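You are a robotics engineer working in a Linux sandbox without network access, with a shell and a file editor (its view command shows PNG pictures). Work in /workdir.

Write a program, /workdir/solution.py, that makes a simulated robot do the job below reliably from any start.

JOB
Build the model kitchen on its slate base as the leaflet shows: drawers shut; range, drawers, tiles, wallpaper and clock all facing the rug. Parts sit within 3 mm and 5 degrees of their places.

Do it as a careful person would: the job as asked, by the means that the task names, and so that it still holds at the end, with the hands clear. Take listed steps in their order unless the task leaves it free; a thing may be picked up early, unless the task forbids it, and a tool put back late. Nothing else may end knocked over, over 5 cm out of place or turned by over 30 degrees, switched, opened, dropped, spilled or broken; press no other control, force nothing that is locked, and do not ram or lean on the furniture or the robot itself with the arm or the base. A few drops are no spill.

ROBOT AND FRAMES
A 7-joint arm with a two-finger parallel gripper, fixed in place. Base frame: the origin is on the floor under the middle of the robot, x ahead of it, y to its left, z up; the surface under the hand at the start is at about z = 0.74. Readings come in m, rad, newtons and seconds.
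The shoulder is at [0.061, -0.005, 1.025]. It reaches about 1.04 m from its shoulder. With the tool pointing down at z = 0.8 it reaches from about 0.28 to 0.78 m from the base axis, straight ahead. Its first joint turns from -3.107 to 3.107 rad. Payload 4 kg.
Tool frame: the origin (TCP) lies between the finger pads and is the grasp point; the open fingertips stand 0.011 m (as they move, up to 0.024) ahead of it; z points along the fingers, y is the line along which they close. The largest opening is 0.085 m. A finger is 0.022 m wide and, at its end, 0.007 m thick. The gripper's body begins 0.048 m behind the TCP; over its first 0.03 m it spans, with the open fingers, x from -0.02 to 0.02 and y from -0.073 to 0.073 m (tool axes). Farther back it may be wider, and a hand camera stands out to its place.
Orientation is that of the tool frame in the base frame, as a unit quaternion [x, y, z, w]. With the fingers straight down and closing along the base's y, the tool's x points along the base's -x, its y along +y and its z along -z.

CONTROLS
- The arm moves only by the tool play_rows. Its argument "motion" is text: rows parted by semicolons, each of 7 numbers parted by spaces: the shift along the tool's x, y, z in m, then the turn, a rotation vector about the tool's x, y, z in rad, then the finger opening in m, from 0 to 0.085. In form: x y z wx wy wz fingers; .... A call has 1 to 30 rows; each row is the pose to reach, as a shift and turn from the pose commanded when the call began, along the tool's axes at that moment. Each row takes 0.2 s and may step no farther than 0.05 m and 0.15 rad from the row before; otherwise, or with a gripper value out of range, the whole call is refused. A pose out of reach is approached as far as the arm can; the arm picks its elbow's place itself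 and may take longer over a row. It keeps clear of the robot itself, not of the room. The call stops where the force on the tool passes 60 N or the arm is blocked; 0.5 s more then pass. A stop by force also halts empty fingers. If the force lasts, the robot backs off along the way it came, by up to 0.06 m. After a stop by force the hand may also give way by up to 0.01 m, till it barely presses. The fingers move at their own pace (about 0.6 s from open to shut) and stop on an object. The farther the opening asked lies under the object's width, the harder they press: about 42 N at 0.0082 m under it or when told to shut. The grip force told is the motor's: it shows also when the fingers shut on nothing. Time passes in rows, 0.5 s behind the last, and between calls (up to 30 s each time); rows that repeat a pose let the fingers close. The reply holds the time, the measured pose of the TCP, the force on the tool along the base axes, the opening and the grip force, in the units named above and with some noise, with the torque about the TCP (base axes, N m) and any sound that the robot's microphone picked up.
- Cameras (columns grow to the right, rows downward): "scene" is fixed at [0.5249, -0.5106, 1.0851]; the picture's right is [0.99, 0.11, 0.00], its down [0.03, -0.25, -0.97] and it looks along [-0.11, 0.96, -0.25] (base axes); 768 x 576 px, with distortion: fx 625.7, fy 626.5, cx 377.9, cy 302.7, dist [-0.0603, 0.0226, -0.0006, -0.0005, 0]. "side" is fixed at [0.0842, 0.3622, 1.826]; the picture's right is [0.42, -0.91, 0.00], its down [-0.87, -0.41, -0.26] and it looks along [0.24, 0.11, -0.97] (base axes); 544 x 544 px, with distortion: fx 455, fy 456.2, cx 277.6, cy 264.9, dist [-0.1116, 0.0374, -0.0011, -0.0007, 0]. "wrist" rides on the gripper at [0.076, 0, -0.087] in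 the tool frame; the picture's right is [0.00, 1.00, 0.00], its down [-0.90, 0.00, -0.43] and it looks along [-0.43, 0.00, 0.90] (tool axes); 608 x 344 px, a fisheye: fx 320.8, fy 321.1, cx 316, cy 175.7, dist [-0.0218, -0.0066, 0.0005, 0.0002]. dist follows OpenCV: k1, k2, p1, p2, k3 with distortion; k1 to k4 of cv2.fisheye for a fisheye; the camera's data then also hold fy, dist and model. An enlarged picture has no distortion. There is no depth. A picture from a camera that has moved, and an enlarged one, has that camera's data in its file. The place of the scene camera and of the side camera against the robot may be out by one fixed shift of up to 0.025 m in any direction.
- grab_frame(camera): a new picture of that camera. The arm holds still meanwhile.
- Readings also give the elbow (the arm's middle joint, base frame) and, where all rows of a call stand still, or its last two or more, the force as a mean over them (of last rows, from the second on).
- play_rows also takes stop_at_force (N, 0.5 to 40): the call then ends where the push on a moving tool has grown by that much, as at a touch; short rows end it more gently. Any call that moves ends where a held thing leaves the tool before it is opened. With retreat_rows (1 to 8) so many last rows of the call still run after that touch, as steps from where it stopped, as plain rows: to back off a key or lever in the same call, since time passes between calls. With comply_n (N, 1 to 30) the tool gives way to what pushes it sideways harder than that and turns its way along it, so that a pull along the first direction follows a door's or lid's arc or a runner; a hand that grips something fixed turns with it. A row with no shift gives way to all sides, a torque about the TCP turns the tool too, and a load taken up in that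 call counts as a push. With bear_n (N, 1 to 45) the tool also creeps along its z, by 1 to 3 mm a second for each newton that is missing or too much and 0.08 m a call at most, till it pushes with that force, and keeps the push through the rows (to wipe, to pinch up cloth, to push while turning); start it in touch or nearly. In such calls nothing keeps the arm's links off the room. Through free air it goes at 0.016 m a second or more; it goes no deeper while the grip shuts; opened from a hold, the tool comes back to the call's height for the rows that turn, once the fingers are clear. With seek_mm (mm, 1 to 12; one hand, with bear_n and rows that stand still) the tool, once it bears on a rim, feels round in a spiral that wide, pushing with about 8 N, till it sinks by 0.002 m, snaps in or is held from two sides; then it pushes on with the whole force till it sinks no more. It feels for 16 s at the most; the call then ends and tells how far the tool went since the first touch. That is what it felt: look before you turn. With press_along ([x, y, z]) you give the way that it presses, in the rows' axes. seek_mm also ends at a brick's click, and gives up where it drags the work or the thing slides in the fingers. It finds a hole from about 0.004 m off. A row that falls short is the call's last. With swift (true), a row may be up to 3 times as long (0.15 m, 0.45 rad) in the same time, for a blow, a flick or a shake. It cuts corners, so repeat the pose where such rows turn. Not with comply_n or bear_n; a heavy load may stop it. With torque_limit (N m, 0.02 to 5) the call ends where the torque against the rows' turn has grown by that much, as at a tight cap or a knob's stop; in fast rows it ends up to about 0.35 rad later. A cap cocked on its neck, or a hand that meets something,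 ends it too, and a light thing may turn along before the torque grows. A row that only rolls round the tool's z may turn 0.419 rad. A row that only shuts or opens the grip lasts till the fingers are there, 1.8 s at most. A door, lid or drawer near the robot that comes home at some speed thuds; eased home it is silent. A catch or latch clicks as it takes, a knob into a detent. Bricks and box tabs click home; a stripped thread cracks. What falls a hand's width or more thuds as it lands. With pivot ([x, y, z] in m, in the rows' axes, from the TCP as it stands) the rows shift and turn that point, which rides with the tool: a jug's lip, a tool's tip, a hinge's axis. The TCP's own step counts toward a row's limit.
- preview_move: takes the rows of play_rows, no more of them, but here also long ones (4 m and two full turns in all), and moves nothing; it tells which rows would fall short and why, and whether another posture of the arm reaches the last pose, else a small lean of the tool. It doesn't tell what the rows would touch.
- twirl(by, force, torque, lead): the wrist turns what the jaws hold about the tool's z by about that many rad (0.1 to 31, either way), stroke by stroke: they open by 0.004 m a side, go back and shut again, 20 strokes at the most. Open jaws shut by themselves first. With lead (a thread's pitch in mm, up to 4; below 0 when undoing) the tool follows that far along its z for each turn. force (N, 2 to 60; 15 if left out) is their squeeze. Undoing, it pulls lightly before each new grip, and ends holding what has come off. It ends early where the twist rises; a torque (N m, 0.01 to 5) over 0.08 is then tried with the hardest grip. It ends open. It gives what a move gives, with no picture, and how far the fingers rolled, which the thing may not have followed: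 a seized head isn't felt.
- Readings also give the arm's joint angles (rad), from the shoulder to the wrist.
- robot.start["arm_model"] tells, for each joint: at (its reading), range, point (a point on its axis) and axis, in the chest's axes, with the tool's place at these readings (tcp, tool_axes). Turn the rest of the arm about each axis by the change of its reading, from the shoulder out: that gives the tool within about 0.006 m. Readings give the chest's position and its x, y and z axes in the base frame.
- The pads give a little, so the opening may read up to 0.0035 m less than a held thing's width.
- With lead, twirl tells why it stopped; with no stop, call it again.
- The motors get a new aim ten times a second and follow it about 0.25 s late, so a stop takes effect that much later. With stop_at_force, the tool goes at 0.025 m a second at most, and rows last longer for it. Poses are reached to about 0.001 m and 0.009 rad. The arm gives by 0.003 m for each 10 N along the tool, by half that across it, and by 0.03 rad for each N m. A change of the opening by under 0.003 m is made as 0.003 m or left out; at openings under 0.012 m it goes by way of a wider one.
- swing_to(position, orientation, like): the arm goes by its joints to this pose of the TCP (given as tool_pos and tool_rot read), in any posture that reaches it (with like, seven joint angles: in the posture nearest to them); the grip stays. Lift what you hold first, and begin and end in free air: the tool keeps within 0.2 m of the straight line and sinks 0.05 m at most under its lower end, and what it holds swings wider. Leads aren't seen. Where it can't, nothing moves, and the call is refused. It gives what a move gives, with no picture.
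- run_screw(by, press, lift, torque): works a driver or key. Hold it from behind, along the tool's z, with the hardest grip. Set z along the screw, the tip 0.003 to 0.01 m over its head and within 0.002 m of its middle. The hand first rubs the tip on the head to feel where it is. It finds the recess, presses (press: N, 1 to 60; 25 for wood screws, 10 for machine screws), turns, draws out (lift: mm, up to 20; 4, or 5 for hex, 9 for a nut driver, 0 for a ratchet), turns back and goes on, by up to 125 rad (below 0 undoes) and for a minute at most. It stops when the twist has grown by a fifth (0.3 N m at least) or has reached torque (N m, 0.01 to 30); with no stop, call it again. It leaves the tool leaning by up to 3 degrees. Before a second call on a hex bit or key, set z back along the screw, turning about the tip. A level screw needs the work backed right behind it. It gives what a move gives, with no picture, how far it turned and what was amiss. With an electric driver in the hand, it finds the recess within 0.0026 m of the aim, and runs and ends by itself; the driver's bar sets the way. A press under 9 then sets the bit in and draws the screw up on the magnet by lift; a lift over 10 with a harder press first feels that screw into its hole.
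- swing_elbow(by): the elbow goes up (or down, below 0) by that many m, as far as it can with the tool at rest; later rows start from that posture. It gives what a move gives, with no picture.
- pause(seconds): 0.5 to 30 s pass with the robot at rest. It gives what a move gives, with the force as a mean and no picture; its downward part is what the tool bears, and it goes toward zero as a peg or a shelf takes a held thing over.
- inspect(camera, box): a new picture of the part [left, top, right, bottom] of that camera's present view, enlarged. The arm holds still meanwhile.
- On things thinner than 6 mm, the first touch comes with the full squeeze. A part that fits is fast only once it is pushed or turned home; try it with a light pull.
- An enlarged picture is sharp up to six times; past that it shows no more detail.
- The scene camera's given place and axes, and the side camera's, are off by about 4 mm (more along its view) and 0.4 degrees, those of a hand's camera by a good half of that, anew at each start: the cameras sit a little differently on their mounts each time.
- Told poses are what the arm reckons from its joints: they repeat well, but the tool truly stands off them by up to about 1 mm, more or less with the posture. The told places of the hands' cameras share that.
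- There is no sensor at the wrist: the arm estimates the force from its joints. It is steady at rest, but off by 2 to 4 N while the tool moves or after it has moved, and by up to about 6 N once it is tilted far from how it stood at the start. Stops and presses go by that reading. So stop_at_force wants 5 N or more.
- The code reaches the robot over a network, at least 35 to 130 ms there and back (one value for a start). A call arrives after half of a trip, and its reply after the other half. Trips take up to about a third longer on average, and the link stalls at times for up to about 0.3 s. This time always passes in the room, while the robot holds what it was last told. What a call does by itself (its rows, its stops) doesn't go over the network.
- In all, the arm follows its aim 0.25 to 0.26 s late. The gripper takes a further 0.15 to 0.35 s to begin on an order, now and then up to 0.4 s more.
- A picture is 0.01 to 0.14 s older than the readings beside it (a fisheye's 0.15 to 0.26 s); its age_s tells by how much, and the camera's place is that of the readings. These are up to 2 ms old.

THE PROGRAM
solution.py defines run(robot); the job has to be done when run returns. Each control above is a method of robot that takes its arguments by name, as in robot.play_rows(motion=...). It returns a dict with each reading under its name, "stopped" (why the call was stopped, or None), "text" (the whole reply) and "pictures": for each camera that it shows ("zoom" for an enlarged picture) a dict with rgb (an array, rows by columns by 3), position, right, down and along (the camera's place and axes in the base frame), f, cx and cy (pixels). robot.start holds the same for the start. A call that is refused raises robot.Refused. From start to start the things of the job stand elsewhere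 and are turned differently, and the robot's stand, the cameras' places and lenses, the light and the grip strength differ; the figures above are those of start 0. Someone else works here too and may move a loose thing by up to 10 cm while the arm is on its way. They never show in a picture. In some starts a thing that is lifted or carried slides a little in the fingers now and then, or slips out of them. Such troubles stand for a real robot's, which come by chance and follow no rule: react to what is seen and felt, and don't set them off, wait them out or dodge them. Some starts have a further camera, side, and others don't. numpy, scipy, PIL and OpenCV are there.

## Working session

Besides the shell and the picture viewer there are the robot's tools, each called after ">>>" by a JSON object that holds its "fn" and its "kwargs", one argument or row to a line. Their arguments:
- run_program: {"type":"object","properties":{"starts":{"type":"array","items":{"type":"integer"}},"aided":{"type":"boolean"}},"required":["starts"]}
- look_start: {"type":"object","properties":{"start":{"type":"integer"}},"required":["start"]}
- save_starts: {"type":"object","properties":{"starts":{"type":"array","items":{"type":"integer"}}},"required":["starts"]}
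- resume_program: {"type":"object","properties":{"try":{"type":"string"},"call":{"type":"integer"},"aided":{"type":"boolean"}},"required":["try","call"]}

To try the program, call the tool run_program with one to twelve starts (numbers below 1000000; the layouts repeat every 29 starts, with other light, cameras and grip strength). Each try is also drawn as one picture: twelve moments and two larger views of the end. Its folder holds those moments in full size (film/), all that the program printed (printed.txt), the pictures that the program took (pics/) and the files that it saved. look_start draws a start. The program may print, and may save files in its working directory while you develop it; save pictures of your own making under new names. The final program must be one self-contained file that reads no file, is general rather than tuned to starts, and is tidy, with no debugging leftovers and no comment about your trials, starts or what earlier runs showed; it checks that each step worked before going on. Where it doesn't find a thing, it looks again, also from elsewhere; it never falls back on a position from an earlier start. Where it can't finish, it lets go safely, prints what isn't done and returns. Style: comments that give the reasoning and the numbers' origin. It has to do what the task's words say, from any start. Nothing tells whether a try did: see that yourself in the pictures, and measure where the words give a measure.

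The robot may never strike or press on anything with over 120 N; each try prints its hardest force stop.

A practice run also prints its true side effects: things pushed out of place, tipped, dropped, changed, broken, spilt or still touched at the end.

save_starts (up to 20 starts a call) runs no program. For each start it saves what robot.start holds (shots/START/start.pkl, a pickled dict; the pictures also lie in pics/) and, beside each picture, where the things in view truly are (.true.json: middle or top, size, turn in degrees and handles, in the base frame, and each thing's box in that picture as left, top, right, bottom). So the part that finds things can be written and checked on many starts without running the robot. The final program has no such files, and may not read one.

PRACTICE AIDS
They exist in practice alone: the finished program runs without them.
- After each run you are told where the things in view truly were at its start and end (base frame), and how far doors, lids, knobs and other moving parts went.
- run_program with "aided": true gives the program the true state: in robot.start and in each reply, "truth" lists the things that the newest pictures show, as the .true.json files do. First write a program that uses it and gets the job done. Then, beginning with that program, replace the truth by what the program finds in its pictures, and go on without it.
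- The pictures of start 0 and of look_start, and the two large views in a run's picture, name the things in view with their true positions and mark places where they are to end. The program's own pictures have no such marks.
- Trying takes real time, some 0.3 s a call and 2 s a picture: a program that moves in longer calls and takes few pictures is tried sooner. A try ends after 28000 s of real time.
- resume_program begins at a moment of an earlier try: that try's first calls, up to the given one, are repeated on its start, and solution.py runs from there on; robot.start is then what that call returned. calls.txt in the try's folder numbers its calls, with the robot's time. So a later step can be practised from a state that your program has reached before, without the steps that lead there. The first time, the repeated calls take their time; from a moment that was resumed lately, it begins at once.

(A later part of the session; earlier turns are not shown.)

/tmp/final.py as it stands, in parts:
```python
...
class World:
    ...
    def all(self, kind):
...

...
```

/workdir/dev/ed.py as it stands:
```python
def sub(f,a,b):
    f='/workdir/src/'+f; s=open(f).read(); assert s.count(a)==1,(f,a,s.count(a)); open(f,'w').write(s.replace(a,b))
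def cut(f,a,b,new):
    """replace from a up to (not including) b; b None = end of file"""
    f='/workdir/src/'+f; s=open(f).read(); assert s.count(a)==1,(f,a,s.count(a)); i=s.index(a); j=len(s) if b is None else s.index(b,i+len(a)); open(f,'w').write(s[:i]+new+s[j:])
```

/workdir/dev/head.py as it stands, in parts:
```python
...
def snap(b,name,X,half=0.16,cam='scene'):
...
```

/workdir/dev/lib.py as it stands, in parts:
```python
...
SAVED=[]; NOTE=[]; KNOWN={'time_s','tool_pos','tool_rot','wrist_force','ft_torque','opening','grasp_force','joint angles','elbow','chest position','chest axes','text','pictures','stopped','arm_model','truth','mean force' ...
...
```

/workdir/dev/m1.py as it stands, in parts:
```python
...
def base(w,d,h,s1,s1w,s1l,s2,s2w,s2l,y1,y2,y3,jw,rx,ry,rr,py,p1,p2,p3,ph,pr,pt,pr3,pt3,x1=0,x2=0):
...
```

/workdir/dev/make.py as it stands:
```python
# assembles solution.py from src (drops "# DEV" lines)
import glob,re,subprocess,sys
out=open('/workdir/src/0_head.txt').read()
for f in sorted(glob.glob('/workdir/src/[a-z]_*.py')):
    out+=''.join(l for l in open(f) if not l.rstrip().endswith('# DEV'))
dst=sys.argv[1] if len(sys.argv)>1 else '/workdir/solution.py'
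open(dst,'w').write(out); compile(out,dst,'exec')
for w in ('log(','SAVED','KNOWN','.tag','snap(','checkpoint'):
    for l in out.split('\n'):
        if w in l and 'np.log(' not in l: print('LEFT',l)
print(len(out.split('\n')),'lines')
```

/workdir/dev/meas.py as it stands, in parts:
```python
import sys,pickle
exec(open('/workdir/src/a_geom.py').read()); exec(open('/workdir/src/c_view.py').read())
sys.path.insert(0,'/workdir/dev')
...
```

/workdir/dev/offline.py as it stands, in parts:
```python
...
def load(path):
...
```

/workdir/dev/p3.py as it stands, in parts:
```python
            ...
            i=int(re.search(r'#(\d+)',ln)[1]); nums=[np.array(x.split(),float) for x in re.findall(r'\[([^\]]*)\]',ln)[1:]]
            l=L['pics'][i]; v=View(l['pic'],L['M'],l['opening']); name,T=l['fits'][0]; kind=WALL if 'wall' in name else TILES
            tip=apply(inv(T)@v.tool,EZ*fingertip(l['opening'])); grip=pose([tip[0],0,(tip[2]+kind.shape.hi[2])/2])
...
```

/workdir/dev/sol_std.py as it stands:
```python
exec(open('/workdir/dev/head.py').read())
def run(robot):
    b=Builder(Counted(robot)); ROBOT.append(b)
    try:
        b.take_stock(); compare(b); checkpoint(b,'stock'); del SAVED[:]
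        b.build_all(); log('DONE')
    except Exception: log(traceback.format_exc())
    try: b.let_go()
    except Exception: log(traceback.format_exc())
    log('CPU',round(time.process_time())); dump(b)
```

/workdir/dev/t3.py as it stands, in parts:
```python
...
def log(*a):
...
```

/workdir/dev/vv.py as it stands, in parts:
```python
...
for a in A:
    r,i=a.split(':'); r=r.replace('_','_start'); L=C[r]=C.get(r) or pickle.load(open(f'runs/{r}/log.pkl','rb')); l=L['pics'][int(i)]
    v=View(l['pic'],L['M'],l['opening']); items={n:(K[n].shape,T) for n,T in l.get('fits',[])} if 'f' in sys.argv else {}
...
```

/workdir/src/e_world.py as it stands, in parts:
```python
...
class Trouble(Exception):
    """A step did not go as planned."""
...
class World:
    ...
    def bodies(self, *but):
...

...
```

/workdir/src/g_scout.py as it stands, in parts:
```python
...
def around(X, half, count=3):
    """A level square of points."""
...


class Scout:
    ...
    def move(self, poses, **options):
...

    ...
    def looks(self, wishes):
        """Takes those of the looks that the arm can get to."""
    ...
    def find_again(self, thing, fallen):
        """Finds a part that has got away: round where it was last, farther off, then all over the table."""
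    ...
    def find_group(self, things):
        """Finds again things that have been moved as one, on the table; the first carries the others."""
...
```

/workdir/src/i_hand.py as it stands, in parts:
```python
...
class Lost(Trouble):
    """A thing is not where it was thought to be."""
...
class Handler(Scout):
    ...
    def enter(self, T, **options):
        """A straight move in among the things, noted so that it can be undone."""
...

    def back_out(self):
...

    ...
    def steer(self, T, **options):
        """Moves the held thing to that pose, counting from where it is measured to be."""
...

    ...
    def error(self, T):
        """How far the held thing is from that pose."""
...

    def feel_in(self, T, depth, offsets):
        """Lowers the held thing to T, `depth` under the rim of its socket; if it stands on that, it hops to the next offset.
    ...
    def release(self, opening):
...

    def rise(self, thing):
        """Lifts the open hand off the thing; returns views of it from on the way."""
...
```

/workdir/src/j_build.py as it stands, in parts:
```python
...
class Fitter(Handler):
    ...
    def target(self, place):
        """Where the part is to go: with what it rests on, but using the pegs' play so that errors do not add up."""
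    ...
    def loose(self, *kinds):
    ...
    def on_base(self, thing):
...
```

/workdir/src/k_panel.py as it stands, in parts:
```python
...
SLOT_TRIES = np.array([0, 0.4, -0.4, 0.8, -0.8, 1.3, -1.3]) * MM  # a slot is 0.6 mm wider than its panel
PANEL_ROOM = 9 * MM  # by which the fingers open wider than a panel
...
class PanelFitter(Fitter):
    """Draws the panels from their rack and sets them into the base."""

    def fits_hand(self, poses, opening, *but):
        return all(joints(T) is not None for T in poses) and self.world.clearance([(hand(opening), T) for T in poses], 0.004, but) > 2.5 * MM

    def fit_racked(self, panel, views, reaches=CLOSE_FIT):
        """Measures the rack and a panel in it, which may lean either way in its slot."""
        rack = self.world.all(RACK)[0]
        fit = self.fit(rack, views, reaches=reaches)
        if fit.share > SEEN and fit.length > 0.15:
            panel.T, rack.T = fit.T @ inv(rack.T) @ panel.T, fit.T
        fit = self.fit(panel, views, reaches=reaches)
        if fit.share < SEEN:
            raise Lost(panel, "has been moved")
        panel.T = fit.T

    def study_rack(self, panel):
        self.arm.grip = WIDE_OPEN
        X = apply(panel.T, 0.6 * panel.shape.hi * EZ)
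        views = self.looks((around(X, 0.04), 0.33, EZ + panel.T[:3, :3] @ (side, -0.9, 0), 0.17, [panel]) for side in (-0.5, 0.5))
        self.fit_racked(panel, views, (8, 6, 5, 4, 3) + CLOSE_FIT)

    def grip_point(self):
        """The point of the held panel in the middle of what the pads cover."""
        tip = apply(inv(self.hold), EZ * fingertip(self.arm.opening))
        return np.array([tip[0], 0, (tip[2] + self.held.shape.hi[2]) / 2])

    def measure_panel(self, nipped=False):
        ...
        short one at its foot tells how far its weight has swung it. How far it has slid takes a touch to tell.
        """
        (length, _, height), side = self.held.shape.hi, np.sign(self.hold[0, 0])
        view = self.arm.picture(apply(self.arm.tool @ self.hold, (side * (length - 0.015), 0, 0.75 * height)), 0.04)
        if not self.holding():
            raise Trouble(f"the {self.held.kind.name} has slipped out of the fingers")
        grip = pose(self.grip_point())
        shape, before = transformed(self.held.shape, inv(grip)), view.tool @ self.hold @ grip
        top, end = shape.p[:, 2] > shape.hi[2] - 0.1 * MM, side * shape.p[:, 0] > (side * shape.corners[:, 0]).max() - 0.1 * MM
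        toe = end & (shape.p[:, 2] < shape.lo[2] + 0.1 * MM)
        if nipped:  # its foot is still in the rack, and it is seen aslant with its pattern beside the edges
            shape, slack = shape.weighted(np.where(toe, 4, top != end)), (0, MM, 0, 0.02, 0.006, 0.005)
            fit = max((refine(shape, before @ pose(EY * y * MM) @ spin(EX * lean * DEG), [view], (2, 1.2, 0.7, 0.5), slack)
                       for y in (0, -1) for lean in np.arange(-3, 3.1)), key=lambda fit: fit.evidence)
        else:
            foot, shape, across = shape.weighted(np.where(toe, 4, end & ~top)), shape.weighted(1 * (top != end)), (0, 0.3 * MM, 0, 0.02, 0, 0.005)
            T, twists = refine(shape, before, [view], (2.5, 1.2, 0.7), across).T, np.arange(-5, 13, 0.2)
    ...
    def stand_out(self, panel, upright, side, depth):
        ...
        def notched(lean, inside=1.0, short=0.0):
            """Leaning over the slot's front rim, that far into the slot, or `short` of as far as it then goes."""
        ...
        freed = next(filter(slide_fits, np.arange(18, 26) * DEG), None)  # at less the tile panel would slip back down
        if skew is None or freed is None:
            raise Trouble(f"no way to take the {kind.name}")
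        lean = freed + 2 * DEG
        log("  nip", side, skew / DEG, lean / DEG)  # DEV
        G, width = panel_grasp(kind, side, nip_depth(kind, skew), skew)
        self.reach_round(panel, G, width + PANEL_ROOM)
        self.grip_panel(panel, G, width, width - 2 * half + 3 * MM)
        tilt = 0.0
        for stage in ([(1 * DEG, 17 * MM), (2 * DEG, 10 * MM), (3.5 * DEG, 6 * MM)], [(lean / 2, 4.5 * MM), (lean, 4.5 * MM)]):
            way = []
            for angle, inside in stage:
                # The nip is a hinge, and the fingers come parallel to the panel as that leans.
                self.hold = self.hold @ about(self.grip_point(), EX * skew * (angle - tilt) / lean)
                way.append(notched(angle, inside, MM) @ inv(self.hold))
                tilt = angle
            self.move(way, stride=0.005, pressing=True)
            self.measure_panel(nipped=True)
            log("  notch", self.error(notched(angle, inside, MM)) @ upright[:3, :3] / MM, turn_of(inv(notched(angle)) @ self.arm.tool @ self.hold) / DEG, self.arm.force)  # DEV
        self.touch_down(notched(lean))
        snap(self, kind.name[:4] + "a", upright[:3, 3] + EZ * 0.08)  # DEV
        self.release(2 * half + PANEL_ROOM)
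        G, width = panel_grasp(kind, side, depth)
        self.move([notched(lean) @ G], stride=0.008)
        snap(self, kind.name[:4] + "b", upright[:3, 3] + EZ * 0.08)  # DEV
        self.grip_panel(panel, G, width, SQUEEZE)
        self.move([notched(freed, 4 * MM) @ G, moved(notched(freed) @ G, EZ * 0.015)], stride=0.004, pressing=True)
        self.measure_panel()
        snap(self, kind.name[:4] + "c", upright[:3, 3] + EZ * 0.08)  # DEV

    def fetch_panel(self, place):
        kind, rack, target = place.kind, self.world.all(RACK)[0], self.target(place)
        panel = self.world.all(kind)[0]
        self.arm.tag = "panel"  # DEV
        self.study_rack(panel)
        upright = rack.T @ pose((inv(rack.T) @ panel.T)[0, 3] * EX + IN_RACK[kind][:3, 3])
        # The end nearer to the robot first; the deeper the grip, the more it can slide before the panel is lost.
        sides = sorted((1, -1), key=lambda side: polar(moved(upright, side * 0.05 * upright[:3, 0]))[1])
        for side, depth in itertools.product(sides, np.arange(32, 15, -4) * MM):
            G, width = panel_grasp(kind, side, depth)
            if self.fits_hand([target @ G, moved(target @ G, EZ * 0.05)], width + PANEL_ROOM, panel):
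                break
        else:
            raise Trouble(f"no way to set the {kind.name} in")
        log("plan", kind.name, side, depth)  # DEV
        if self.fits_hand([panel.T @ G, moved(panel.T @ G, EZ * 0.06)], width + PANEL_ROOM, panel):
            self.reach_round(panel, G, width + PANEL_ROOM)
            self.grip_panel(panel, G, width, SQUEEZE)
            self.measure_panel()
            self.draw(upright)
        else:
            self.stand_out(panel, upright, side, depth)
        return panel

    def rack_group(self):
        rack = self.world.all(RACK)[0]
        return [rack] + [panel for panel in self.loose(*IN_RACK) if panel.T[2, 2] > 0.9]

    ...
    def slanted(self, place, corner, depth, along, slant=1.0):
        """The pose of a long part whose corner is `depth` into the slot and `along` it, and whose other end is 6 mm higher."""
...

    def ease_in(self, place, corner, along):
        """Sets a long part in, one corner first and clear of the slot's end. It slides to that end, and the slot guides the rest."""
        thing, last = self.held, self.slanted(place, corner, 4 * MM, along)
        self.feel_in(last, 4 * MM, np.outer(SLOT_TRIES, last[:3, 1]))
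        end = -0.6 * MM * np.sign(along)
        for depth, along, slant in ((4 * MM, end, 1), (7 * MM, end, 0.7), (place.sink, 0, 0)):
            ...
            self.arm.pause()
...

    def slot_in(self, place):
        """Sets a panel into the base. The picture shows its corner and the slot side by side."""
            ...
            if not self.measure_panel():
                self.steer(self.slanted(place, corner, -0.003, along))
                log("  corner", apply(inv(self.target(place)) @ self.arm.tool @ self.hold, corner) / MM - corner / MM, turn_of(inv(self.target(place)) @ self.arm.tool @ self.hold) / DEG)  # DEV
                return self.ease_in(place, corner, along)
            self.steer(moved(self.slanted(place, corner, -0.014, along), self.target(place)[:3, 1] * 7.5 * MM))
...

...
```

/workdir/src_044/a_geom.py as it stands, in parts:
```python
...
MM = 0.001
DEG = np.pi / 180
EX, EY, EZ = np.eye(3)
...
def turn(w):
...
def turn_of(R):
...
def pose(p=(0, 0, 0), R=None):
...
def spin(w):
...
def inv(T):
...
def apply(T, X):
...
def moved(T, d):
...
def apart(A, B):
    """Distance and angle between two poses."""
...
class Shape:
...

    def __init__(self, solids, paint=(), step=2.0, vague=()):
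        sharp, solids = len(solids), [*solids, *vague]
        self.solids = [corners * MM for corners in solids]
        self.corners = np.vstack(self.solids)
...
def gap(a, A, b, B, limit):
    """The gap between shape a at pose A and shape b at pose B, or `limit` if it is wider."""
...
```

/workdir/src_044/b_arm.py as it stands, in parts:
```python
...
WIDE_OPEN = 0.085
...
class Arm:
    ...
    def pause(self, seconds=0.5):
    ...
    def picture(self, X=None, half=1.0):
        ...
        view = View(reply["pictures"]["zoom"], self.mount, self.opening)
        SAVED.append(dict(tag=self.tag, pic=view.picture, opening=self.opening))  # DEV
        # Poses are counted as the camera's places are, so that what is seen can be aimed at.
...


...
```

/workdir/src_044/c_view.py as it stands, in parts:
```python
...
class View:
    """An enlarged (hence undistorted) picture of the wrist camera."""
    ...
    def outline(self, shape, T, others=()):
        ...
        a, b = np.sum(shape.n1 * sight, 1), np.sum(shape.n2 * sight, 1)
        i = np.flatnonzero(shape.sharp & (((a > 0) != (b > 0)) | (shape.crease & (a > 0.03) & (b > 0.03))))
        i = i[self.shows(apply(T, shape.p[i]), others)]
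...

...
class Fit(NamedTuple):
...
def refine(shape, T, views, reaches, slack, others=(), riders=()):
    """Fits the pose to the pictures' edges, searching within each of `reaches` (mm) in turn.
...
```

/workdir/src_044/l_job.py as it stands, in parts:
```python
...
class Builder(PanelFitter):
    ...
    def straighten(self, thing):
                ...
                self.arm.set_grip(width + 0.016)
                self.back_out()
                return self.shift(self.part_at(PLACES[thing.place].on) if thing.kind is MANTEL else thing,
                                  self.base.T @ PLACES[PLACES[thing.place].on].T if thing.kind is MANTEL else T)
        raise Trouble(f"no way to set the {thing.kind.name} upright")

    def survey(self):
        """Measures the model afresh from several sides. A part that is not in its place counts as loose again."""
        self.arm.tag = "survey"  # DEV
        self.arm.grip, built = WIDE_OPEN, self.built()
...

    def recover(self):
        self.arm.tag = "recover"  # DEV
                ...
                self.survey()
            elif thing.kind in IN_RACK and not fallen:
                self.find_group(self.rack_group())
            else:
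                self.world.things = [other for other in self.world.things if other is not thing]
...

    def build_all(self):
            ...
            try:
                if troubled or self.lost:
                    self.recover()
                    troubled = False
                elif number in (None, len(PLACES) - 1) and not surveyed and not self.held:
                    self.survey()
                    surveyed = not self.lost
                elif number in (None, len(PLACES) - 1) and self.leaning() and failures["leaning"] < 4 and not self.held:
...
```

View /workdir/view/a.png

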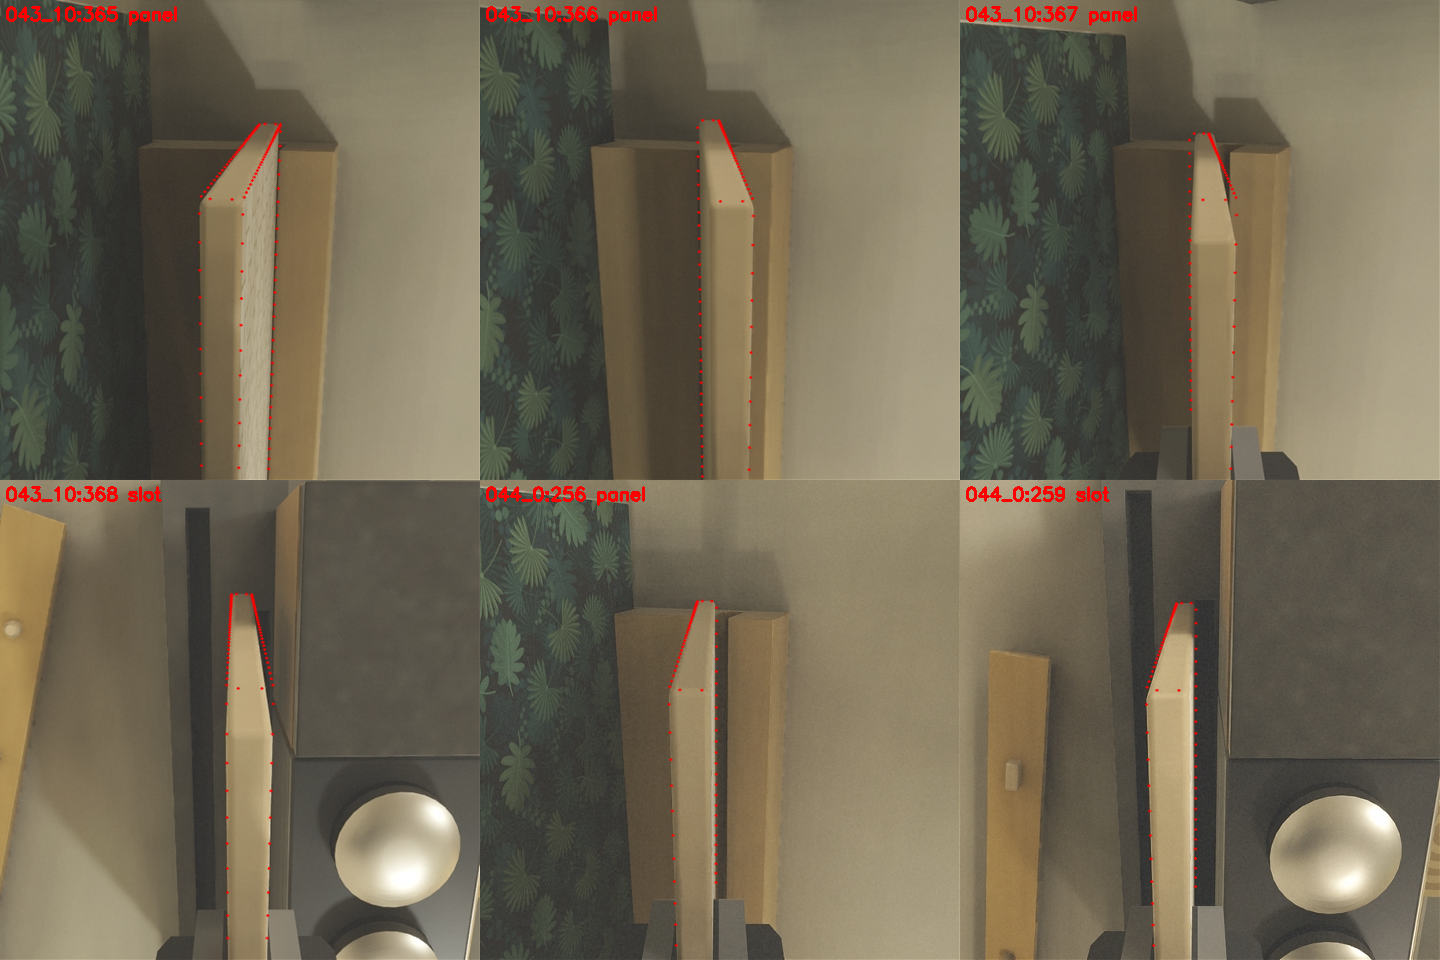

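```bash
cd /workdir; cat > /tmp/e2.py <<'E'
exec(open('/workdir/dev/ed.py').read())
sub('a_geom.py','''    """

    def __init__(self, solids, paint=(), step=2.0, vague=()):''','''    """

    grazing = 0.03  # rad; the near edge of a face seen at a flatter angle merges with its far edge

    def __init__(self, solids, paint=(), step=2.0, vague=()):''')
sub('c_view.py','(shape.crease & (a > 0.03) & (b > 0.03))','(shape.crease & (np.minimum(a, b) > shape.grazing))')
sub('k_panel.py','''        top, end = shape.p''','''        shape.grazing = 0.0
        top, end = shape.p''')
cut('k_panel.py','    def ease_in(self, place, corner, along):','    def slot_in(self, place):','''    def fit_slotted(self, thing, place, views):
        """Measures a long part in its slot; either end of it may be up to the slot's depth too high."""
        T, length = self.target(place), thing.shape.hi[0]
        rises = [(0, 0), (1, 1)] + [pair for rise in (0.33, 0.67, 1) for pair in ((0, rise), (rise, 0))]
        poses = [T @ pose(EZ * place.sink * (left + right) / 2, turn(EY * place.sink * (left - right) / (2 * length))) @ spin(EX * lean * DEG)
                 for left, right in rises for lean in ((-1.5, 0, 1.5) if thing.kind in IN_RACK else (0,))]
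        slack = MM, 0.5 * MM if thing.kind in IN_RACK else 2 * MM, 1.5 * MM, 0.01, 0.01, 0.005
        fit = max((refine(thing.shape, U, views, (3,) + CLOSE_FIT, slack, self.world.bodies(thing)) for U in poses), key=lambda fit: fit.share)
        log(f"  slotted#{len(SAVED) - 1} {fit.share:.2f} {fit.length / MM:.0f}", (inv(T) @ fit.T)[:3, 3] / MM, turn_of(inv(T) @ fit.T) / DEG)  # DEV
        SAVED[-1].setdefault("fits", []).append((thing.kind.name, fit.T))  # DEV
        return fit

    def slant_views(self, thing, sides):
        X = apply(thing.T, 0.7 * thing.shape.hi * EZ)
        return self.looks((around(X, 0.04), 0.3, EZ + thing.T[:3, :3] @ (side, -0.9, 0), 0.16, [thing]) for side in sides)

    def ease_in(self, place, corner, along, beyond):
        """Sets a long part in, one corner first and `along` short of the slot's end.

        Aiming `beyond` its place, the corner slides up to that end, so that the other one clears the rim.
        """
        thing, last = self.held, self.slanted(place, corner, 4 * MM, along)
        self.feel_in(last, 4 * MM, np.outer(SLOT_TRIES, last[:3, 1]))
        start = moved(self.arm.aim, -last[:3, 0] * (self.error(last) @ last[:3, 0]))
        for depth, along, slant in ((4 * MM, beyond, 1), (7 * MM, beyond, 0.7), (9 * MM, beyond / 2, 0.3), (place.sink, 0, 0)):
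            T = self.slanted(place, corner, min(depth, place.sink), along, slant)
            self.enter(T @ inv(last) @ start, stride=0.002, pressing=True)
            self.arm.pause()
            log("  ease", round(depth / MM), self.error(T) @ T[:3, :3] / MM, turn_of(inv(T) @ self.arm.tool @ self.hold) / DEG, self.arm.force)  # DEV
            if self.error(T)[2] > 1.5 * MM + 0.15 * depth:
                snap(self, thing.kind.name[:4] + "stuck", T[:3, 3] + EZ * 0.05)  # DEV
                raise Trouble(f"the {thing.kind.name} stuck on its way in")
        self.release(self.arm.opening + PANEL_ROOM)
        # It may have turned in the fingers with one end up on the rim, which shows only from the side.
        views = self.rise(thing)
        self.arm.grip = WIDE_OPEN
        fit = self.fit_slotted(thing, place, views + self.slant_views(thing, (-0.4, 0.4)))
        snap(self, thing.kind.name[:4], self.base.T[:3, 3] + EZ * 0.08)  # DEV
        if fit.share < SEEN:
            raise Lost(thing, "did not stay where it was put", True)
        thing.T = fit.T
        if apply(inv(self.target(place)) @ fit.T, np.outer((1, -1), corner))[:, 2].max() > 2.5 * MM:
            raise Trouble(f"the {thing.kind.name} is not all the way in")

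''')
sub('k_panel.py','''                return self.ease_in(place, corner, along)''','''                return self.ease_in(place, corner, along, 1.8 * MM)''')
sub('k_panel.py','''        self.steer(self.slanted(place, corner, -0.003, along))
        self.ease_in(place, corner, along)''','''        self.steer(self.slanted(place, corner, -0.003, along))
        self.ease_in(place, corner, along, -0.8 * MM)''')
cut('k_panel.py','    def study_rack(self, panel):','    def grip_point(self):','''    def study_rack(self, panel):
        self.arm.grip = WIDE_OPEN
        self.fit_racked(panel, self.slant_views(panel, (-0.5, 0.5)), (8, 6, 5, 4, 3) + CLOSE_FIT)

''')
sub('k_panel.py','''        X = apply(thing.T, 0.7 * thing.shape.hi * EZ)
        return self.looks((around(X, 0.04), 0.3, EZ + thing.T[:3, :3] @ (side, -0.9, 0), 0.16, [thing]) for side in sides)''','''        X = apply(thing.T, 0.6 * thing.shape.hi * EZ)
        return self.looks((around(X, 0.04), 0.33, EZ + thing.T[:3, :3] @ (side, -0.9, 0), 0.17, [thing]) for side in (-0.5, 0.5))''')
sub('k_panel.py','def slant_views(self, thing, sides):\n','def slant_views(self, thing):\n        """Views of a long part from the front left and the front right."""\n')
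sub('k_panel.py','self.slant_views(thing, (-0.4, 0.4))','self.slant_views(thing)')
sub('k_panel.py','self.slant_views(panel, (-0.5, 0.5))','self.slant_views(panel)')
sub('k_panel.py','''        self.arm.grip = WIDE_OPEN
        fit = self.fit_slotted''','''        fit = self.fit_slotted''')
sub('k_panel.py','''        self.arm.grip = WIDE_OPEN
        self.fit_racked(panel, self.slant''','''        self.fit_racked(panel, self.slant''')
sub('k_panel.py','''        X = apply(thing.T, 0.6 * thing.shape.hi * EZ)
''','''        self.arm.grip, X = WIDE_OPEN, apply(thing.T, 0.6 * thing.shape.hi * EZ)
''')
# panel standing in the base
sub('k_panel.py','''        if fit.share > SEEN and fit.length > 0.15:
''','''        if fit.share > SEEN and fit.length > 0.15 and not self.on_base(panel):
''')
sub('k_panel.py','''        upright = rack.T @ pose((inv(rack.T) @ panel.T)[0, 3] * EX + IN_RACK[kind][:3, 3])
''','''        upright = panel.T if self.on_base(panel) else rack.T @ pose((inv(rack.T) @ panel.T)[0, 3] * EX + IN_RACK[kind][:3, 3])
''')
sub('k_panel.py','''        if self.fits_hand([panel.T @ G, moved(panel.T @ G, EZ * 0.06)], width + PANEL_ROOM, panel):''','''        if self.on_base(panel) or self.fits_hand([panel.T @ G, moved(panel.T @ G, EZ * 0.06)], width + PANEL_ROOM, panel):''')
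sub('k_panel.py','''[panel for panel in self.loose(*IN_RACK) if panel.T[2, 2] > 0.9]''','''[panel for panel in self.loose(*IN_RACK) if gap(*panel.body, *rack.body, 0.01) < 5 * MM and panel.T[2, 2] > 0.9]''')
# nip can be undone
sub('k_panel.py','''        tilt = 0.0
''','''        tilt, self.nipped = 0.0, True
''')
sub('k_panel.py','''            self.move(way, stride=0.005, pressing=True)
''','''            self.way_back += [self.arm.aim] + way[:-1]
            self.move(way, stride=0.005, pressing=True)
''')
sub('k_panel.py','''        self.move([notched(lean) @ G], stride=0.008)
''','''        self.way_back, self.nipped = [], False
        self.move([notched(lean) @ G], stride=0.008)
''')
sub('k_panel.py','''    """Draws the panels from their rack and sets them into the base."""
''','''    """Draws the panels from their rack and sets them into the base."""

    nipped = False  # whether the held panel still has its foot in the rack
''')
sub('l_job.py','''        self.back_out()
        if self.held and self.held.kind in IN_RACK:
            return
''','''        self.back_out()
        if self.held and self.nipped:  # it is back in its slot
            self.release(self.arm.opening + PANEL_ROOM)
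            self.move([self.arm.aim @ pose(EZ * -0.06)])
        self.nipped = False
        if self.held and self.held.kind in IN_RACK:
            return self.move([moved(self.arm.aim, EZ * 0.01)])
''')
sub('l_job.py','''            elif thing.kind in IN_RACK and not fallen:
                self.find_group(self.rack_group())
''','''            elif thing.kind in IN_RACK:
                self.find_panel(thing)
''')
sub('l_job.py','''    def recover(self):''','''    def find_panel(self, panel):
        """A panel that has got away may still stand in the base or the rack, and have been moved with that."""
        place = next(place for place in PLACES if place.kind is panel.kind)
        rack = self.world.all(RACK)[0]
        self.world.things = [thing for thing in self.world.things if thing is not panel] + [panel]
        if apart(panel.T, self.target(place))[0] < 0.03:
            self.survey()
            fit = self.fit_slotted(panel, place, self.slant_views(panel))
        elif apart(panel.T, rack.T @ IN_RACK[panel.kind])[0] < 0.05:
            panel.T = rack.T @ IN_RACK[panel.kind]
            self.find_group(self.rack_group())
            fit = self.fit(panel, self.slant_views(panel), reaches=(8, 6, 5, 4, 3) + CLOSE_FIT)
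        else:
            fit = Fit(panel.T, 0, 0)
        if fit.share > SEEN:
            panel.T = fit.T
        else:
            self.world.things.remove(panel)
            self.find_again(panel, True)

    def recover(self):''')
# survey after repeated failures; a thing that is nowhere is not searched for more than three times
sub('l_job.py','''                if troubled or self.lost:
                    self.recover()
                    troubled = False
''','''                if troubled or self.lost:
                    self.recover()
                    if failures[number] in (3, 7) and not self.held:  # the fault may lie with what is built
                        self.survey()
                    troubled = False
''')
# dev: pictures stay on disk
sub('b_arm.py','SAVED.append(dict(tag=self.tag, pic=view.picture, opening=self.opening))','SAVED.append(dict(tag=self.tag, pic={**view.picture, "rgb": self.robot.n}, opening=self.opening))')
E
python3 /tmp/e2.py; python3 dev/p3.py 043_start10 044_start0; cat >> dev/lib.py <<'E'
def loadlog(r):
    r=r if 'start' in r else r.replace('_','_start'); L=pickle.load(open(f'/workdir/runs/{r}/log.pkl','rb')); L['dir']=f'/workdir/runs/{r}'; return L
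def viewof(L,i):
    l=L['pics'][i]; p=dict(l['pic'])
    if isinstance(p['rgb'],int): p['rgb']=cv2.imread(f"{L['dir']}/pics/{p['rgb']:03d}_zoom.png")[...,::-1].copy()
    return View(p,L['M'],l['opening'])
E
sed -i "s/L=C\[r\]=C.get(r) or pickle.load(open(f'runs\/{r}\/log.pkl','rb'))/L=C[r]=C.get(r) or loadlog(r)/; s/v=View(l\['pic'\],L\['M'\],l\['opening'\])/v=viewof(L,int(i))/" dev/vv.py; cat dev/vv.py | head -7 | tail -3; grep -n "inspect" runs/044_start14/calls.txt | tail -2; ls runs/044_start14/pics | sort -n | tail -3; grep CHECKPOINT runs/044_start14/log.txt | tail -1; cat dev/offline.py | head -30; sed -n 1,60p dev/t3.py
```

```text
043_start10 [2063]   panel#365 0.89 121 [ 0.   -0.55 -0.01] [ 1.35 -0.02  0.09] 6.3
  panel#0 0.90 139 [ 0.   -0.55  0.01] [ 1.33 -0.03  0.09] 6.3
043_start10 [2067]   panel#366 0.94 63 [ 0.    0.04 -0.  ] [ 0.76 -0.54  0.09] 5.9
  panel#1 0.88 136 [ 0.    0.07 -0.  ] [ 0.74 -0.53  0.04] 5.9
044_start0 [1349]   panel#254 0.87 142 [ 0.   -0.48 -0.01] [ 2.38 -0.08  0.13] 6.7
  panel#2 0.89 162 [-0.   -0.54 -0.  ] [ 1.78 -0.48  0.05] 6.7
044_start0 [1352]   panel#255 0.96 118 [0.   0.36 0.01] [ 0.52 -0.44 -0.09] 5.9
  panel#3 0.96 136 [0.   0.35 0.01] [ 0.52 -0.44 -0.07] 5.9
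044_start0 [1873]   panel#333 0.38 191 [-0.   -1.3   0.03] [-1.47  3.89 -0.1 ] 8.7
  panel#4 0.53 207 [ 0.   -1.13  0.  ] [ 0.69 -0.51 -0.05] 8.7
for a in A:
    r,i=a.split(':'); r=r.replace('_','_start'); L=C[r]=C.get(r) or loadlog(r); l=L['pics'][int(i)]
    v=viewof(L,int(i)); items={n:(K[n].shape,T) for n,T in l.get('fits',[])} if 'f' in sys.argv else {}
1557:1557 2091.6 s inspect
1568:1568 2113.1 s inspect
1626_zoom.png
1638_zoom.json
1638_zoom.png
[1919] CHECKPOINT 19 1481
exec(open('/workdir/dev/head.py').read().replace("START=int(os.getcwd().split('start')[-1]); LOG=open('log.txt','w')","START=0; LOG=sys.stdout"))
class Fake:
    Refused=Exception; start=None
def load(path):
    b=restore(Builder,Fake(),path); ROBOT.clear()
    feet=np.vstack([apply(T,s.corners) for s,T in b.world.bodies(*b.world.all(STAND))]); b.world.table=ConvexHull(feet[feet[:,2]<TABLE+0.01,:2]).equations
    return b
def fill(b,n):
    "pretend place n is built"
    p=PLACES[n]; t=next(t for t in b.world.all(p.kind) if t.place is None); t.T=b.base.T@p.T; t.place=n
exec(open('/workdir/dev/offline.py').read())
class Dry(Builder):
    def study(s,t): pass
    def study_rack(s,t): pass
    def take(s,t,plan):
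        s.world.things.remove(t); s.held,s.hold=t,inv(aligned(plan.grasp).G); s.arm.opening=s.arm.grip=plan.grasp.width; s.arm.aim=moved(plan.source@plan.grasp.G,LIFT); s.plan=plan
    def carry(s,T):
        goal=moved(T@inv(s.hold),EZ*0.025); t0=time.time(); way=s.world.low_route(s.arm.aim,goal,s.load(),CARRY,LOW_MARGIN)
        if not way:
            try: way=sum(s.world.route(s.arm.aim,goal,s.load(),s.floor),[]); print('   rrt',s.held.kind.name,len(way),round(max(T[2,3] for T in way),3),round(time.time()-t0))
            except Trouble: print('   NO ROUTE',s.held.kind.name)
        t=s.held; s.held=None; t.T=T; s.world.things.append(t); return t
    def set_down(s,T,o): s.carry(T)
    def swing_rack(s,side,angle):
        g=s.rack_hook(side,angle); print('   swing',side,round(angle/DEG),g and (g.G[:3,3]/MM,g.G[:3,2],round(g.skew/DEG))); D=s.swing(side,angle)
        for t in s.rack_group(): t.T=D@t.T
    def nudge(s,t): raise Trouble('nudge '+t.kind.name)
_log=log
def log(*a):
    if a[0]=='stage': print('  ',*a)
for f in sorted(sum((glob.glob(f'runs/{p}/cp_stock.pkl') for p in sys.argv[1:]),[])):
    b=load(f[5:]); b.__class__=Dry; print(f[5:-13]); t0=time.time()
    for n,p in enumerate(PLACES):
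        b.return_rack(p.kind)
        if p.kind in IN_RACK: fill(b,n); continue
        try: plan=b.fetch(p); t=b.carry(moved(plan.target,EZ*p.sink if p.kind is not DRAWER else -b.base.T[:3,1]*0.04)); t.T=b.base.T@p.T; t.place=n
        except Trouble as e: print('   FAIL',n,e); fill(b,n)
    print('   time',round(time.time()-t0),flush=True)
```

```bash
cd /workdir; python3 - <<'E'
exec(open('/workdir/dev/ed.py').read())
sub('b_arm.py','"rgb": self.robot.n}','"rgb": None}')
s=open('dev/lib.py').read()
s=s.replace('''    if isinstance(p['rgb'],int): p['rgb']=cv2.imread(f"{L['dir']}/pics/{p['rgb']:03d}_zoom.png")[...,::-1].copy()
''','''    key=lambda q:tuple(np.round(np.r_[q['position'],q['along'],q['f'],q.get('age_s',0)],4))
    if p['rgb'] is None:
        if 'files' not in L: L['files']={key(json.load(open(f))):f[:-4]+'png' for f in glob.glob(L['dir']+'/pics/*_zoom.json')}
        p['rgb']=cv2.imread(L['files'][key(p)])[...,::-1].copy()
''')
open('dev/lib.py','w').write(s)
E
python3 - <<'E'
exec(open('/workdir/dev/lib.py').read())
L=loadlog('044_14'); a=L['pics'][30]['pic']['rgb']; L['pics'][30]['pic']['rgb']=None; print(L['pics'][30]['pic'].keys(),(viewof(L,30).rgb==a).all())
E
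rm -f runs/0[0-3]*/log.pkl; df -h . | tail -1
cp dev/sol_std.py solution.py; python3 dev/make.py /tmp/final.py; python3 -m pyflakes /tmp/final.py 2>&1 | head
```

```text
dict_keys(['position', 'right', 'down', 'along', 'f', 'cx', 'cy', 'age_s', 'rgb']) True
/dev/vda        252G   13G   69G  16% /
2687 lines
python3.13: No module named pyflakes
```

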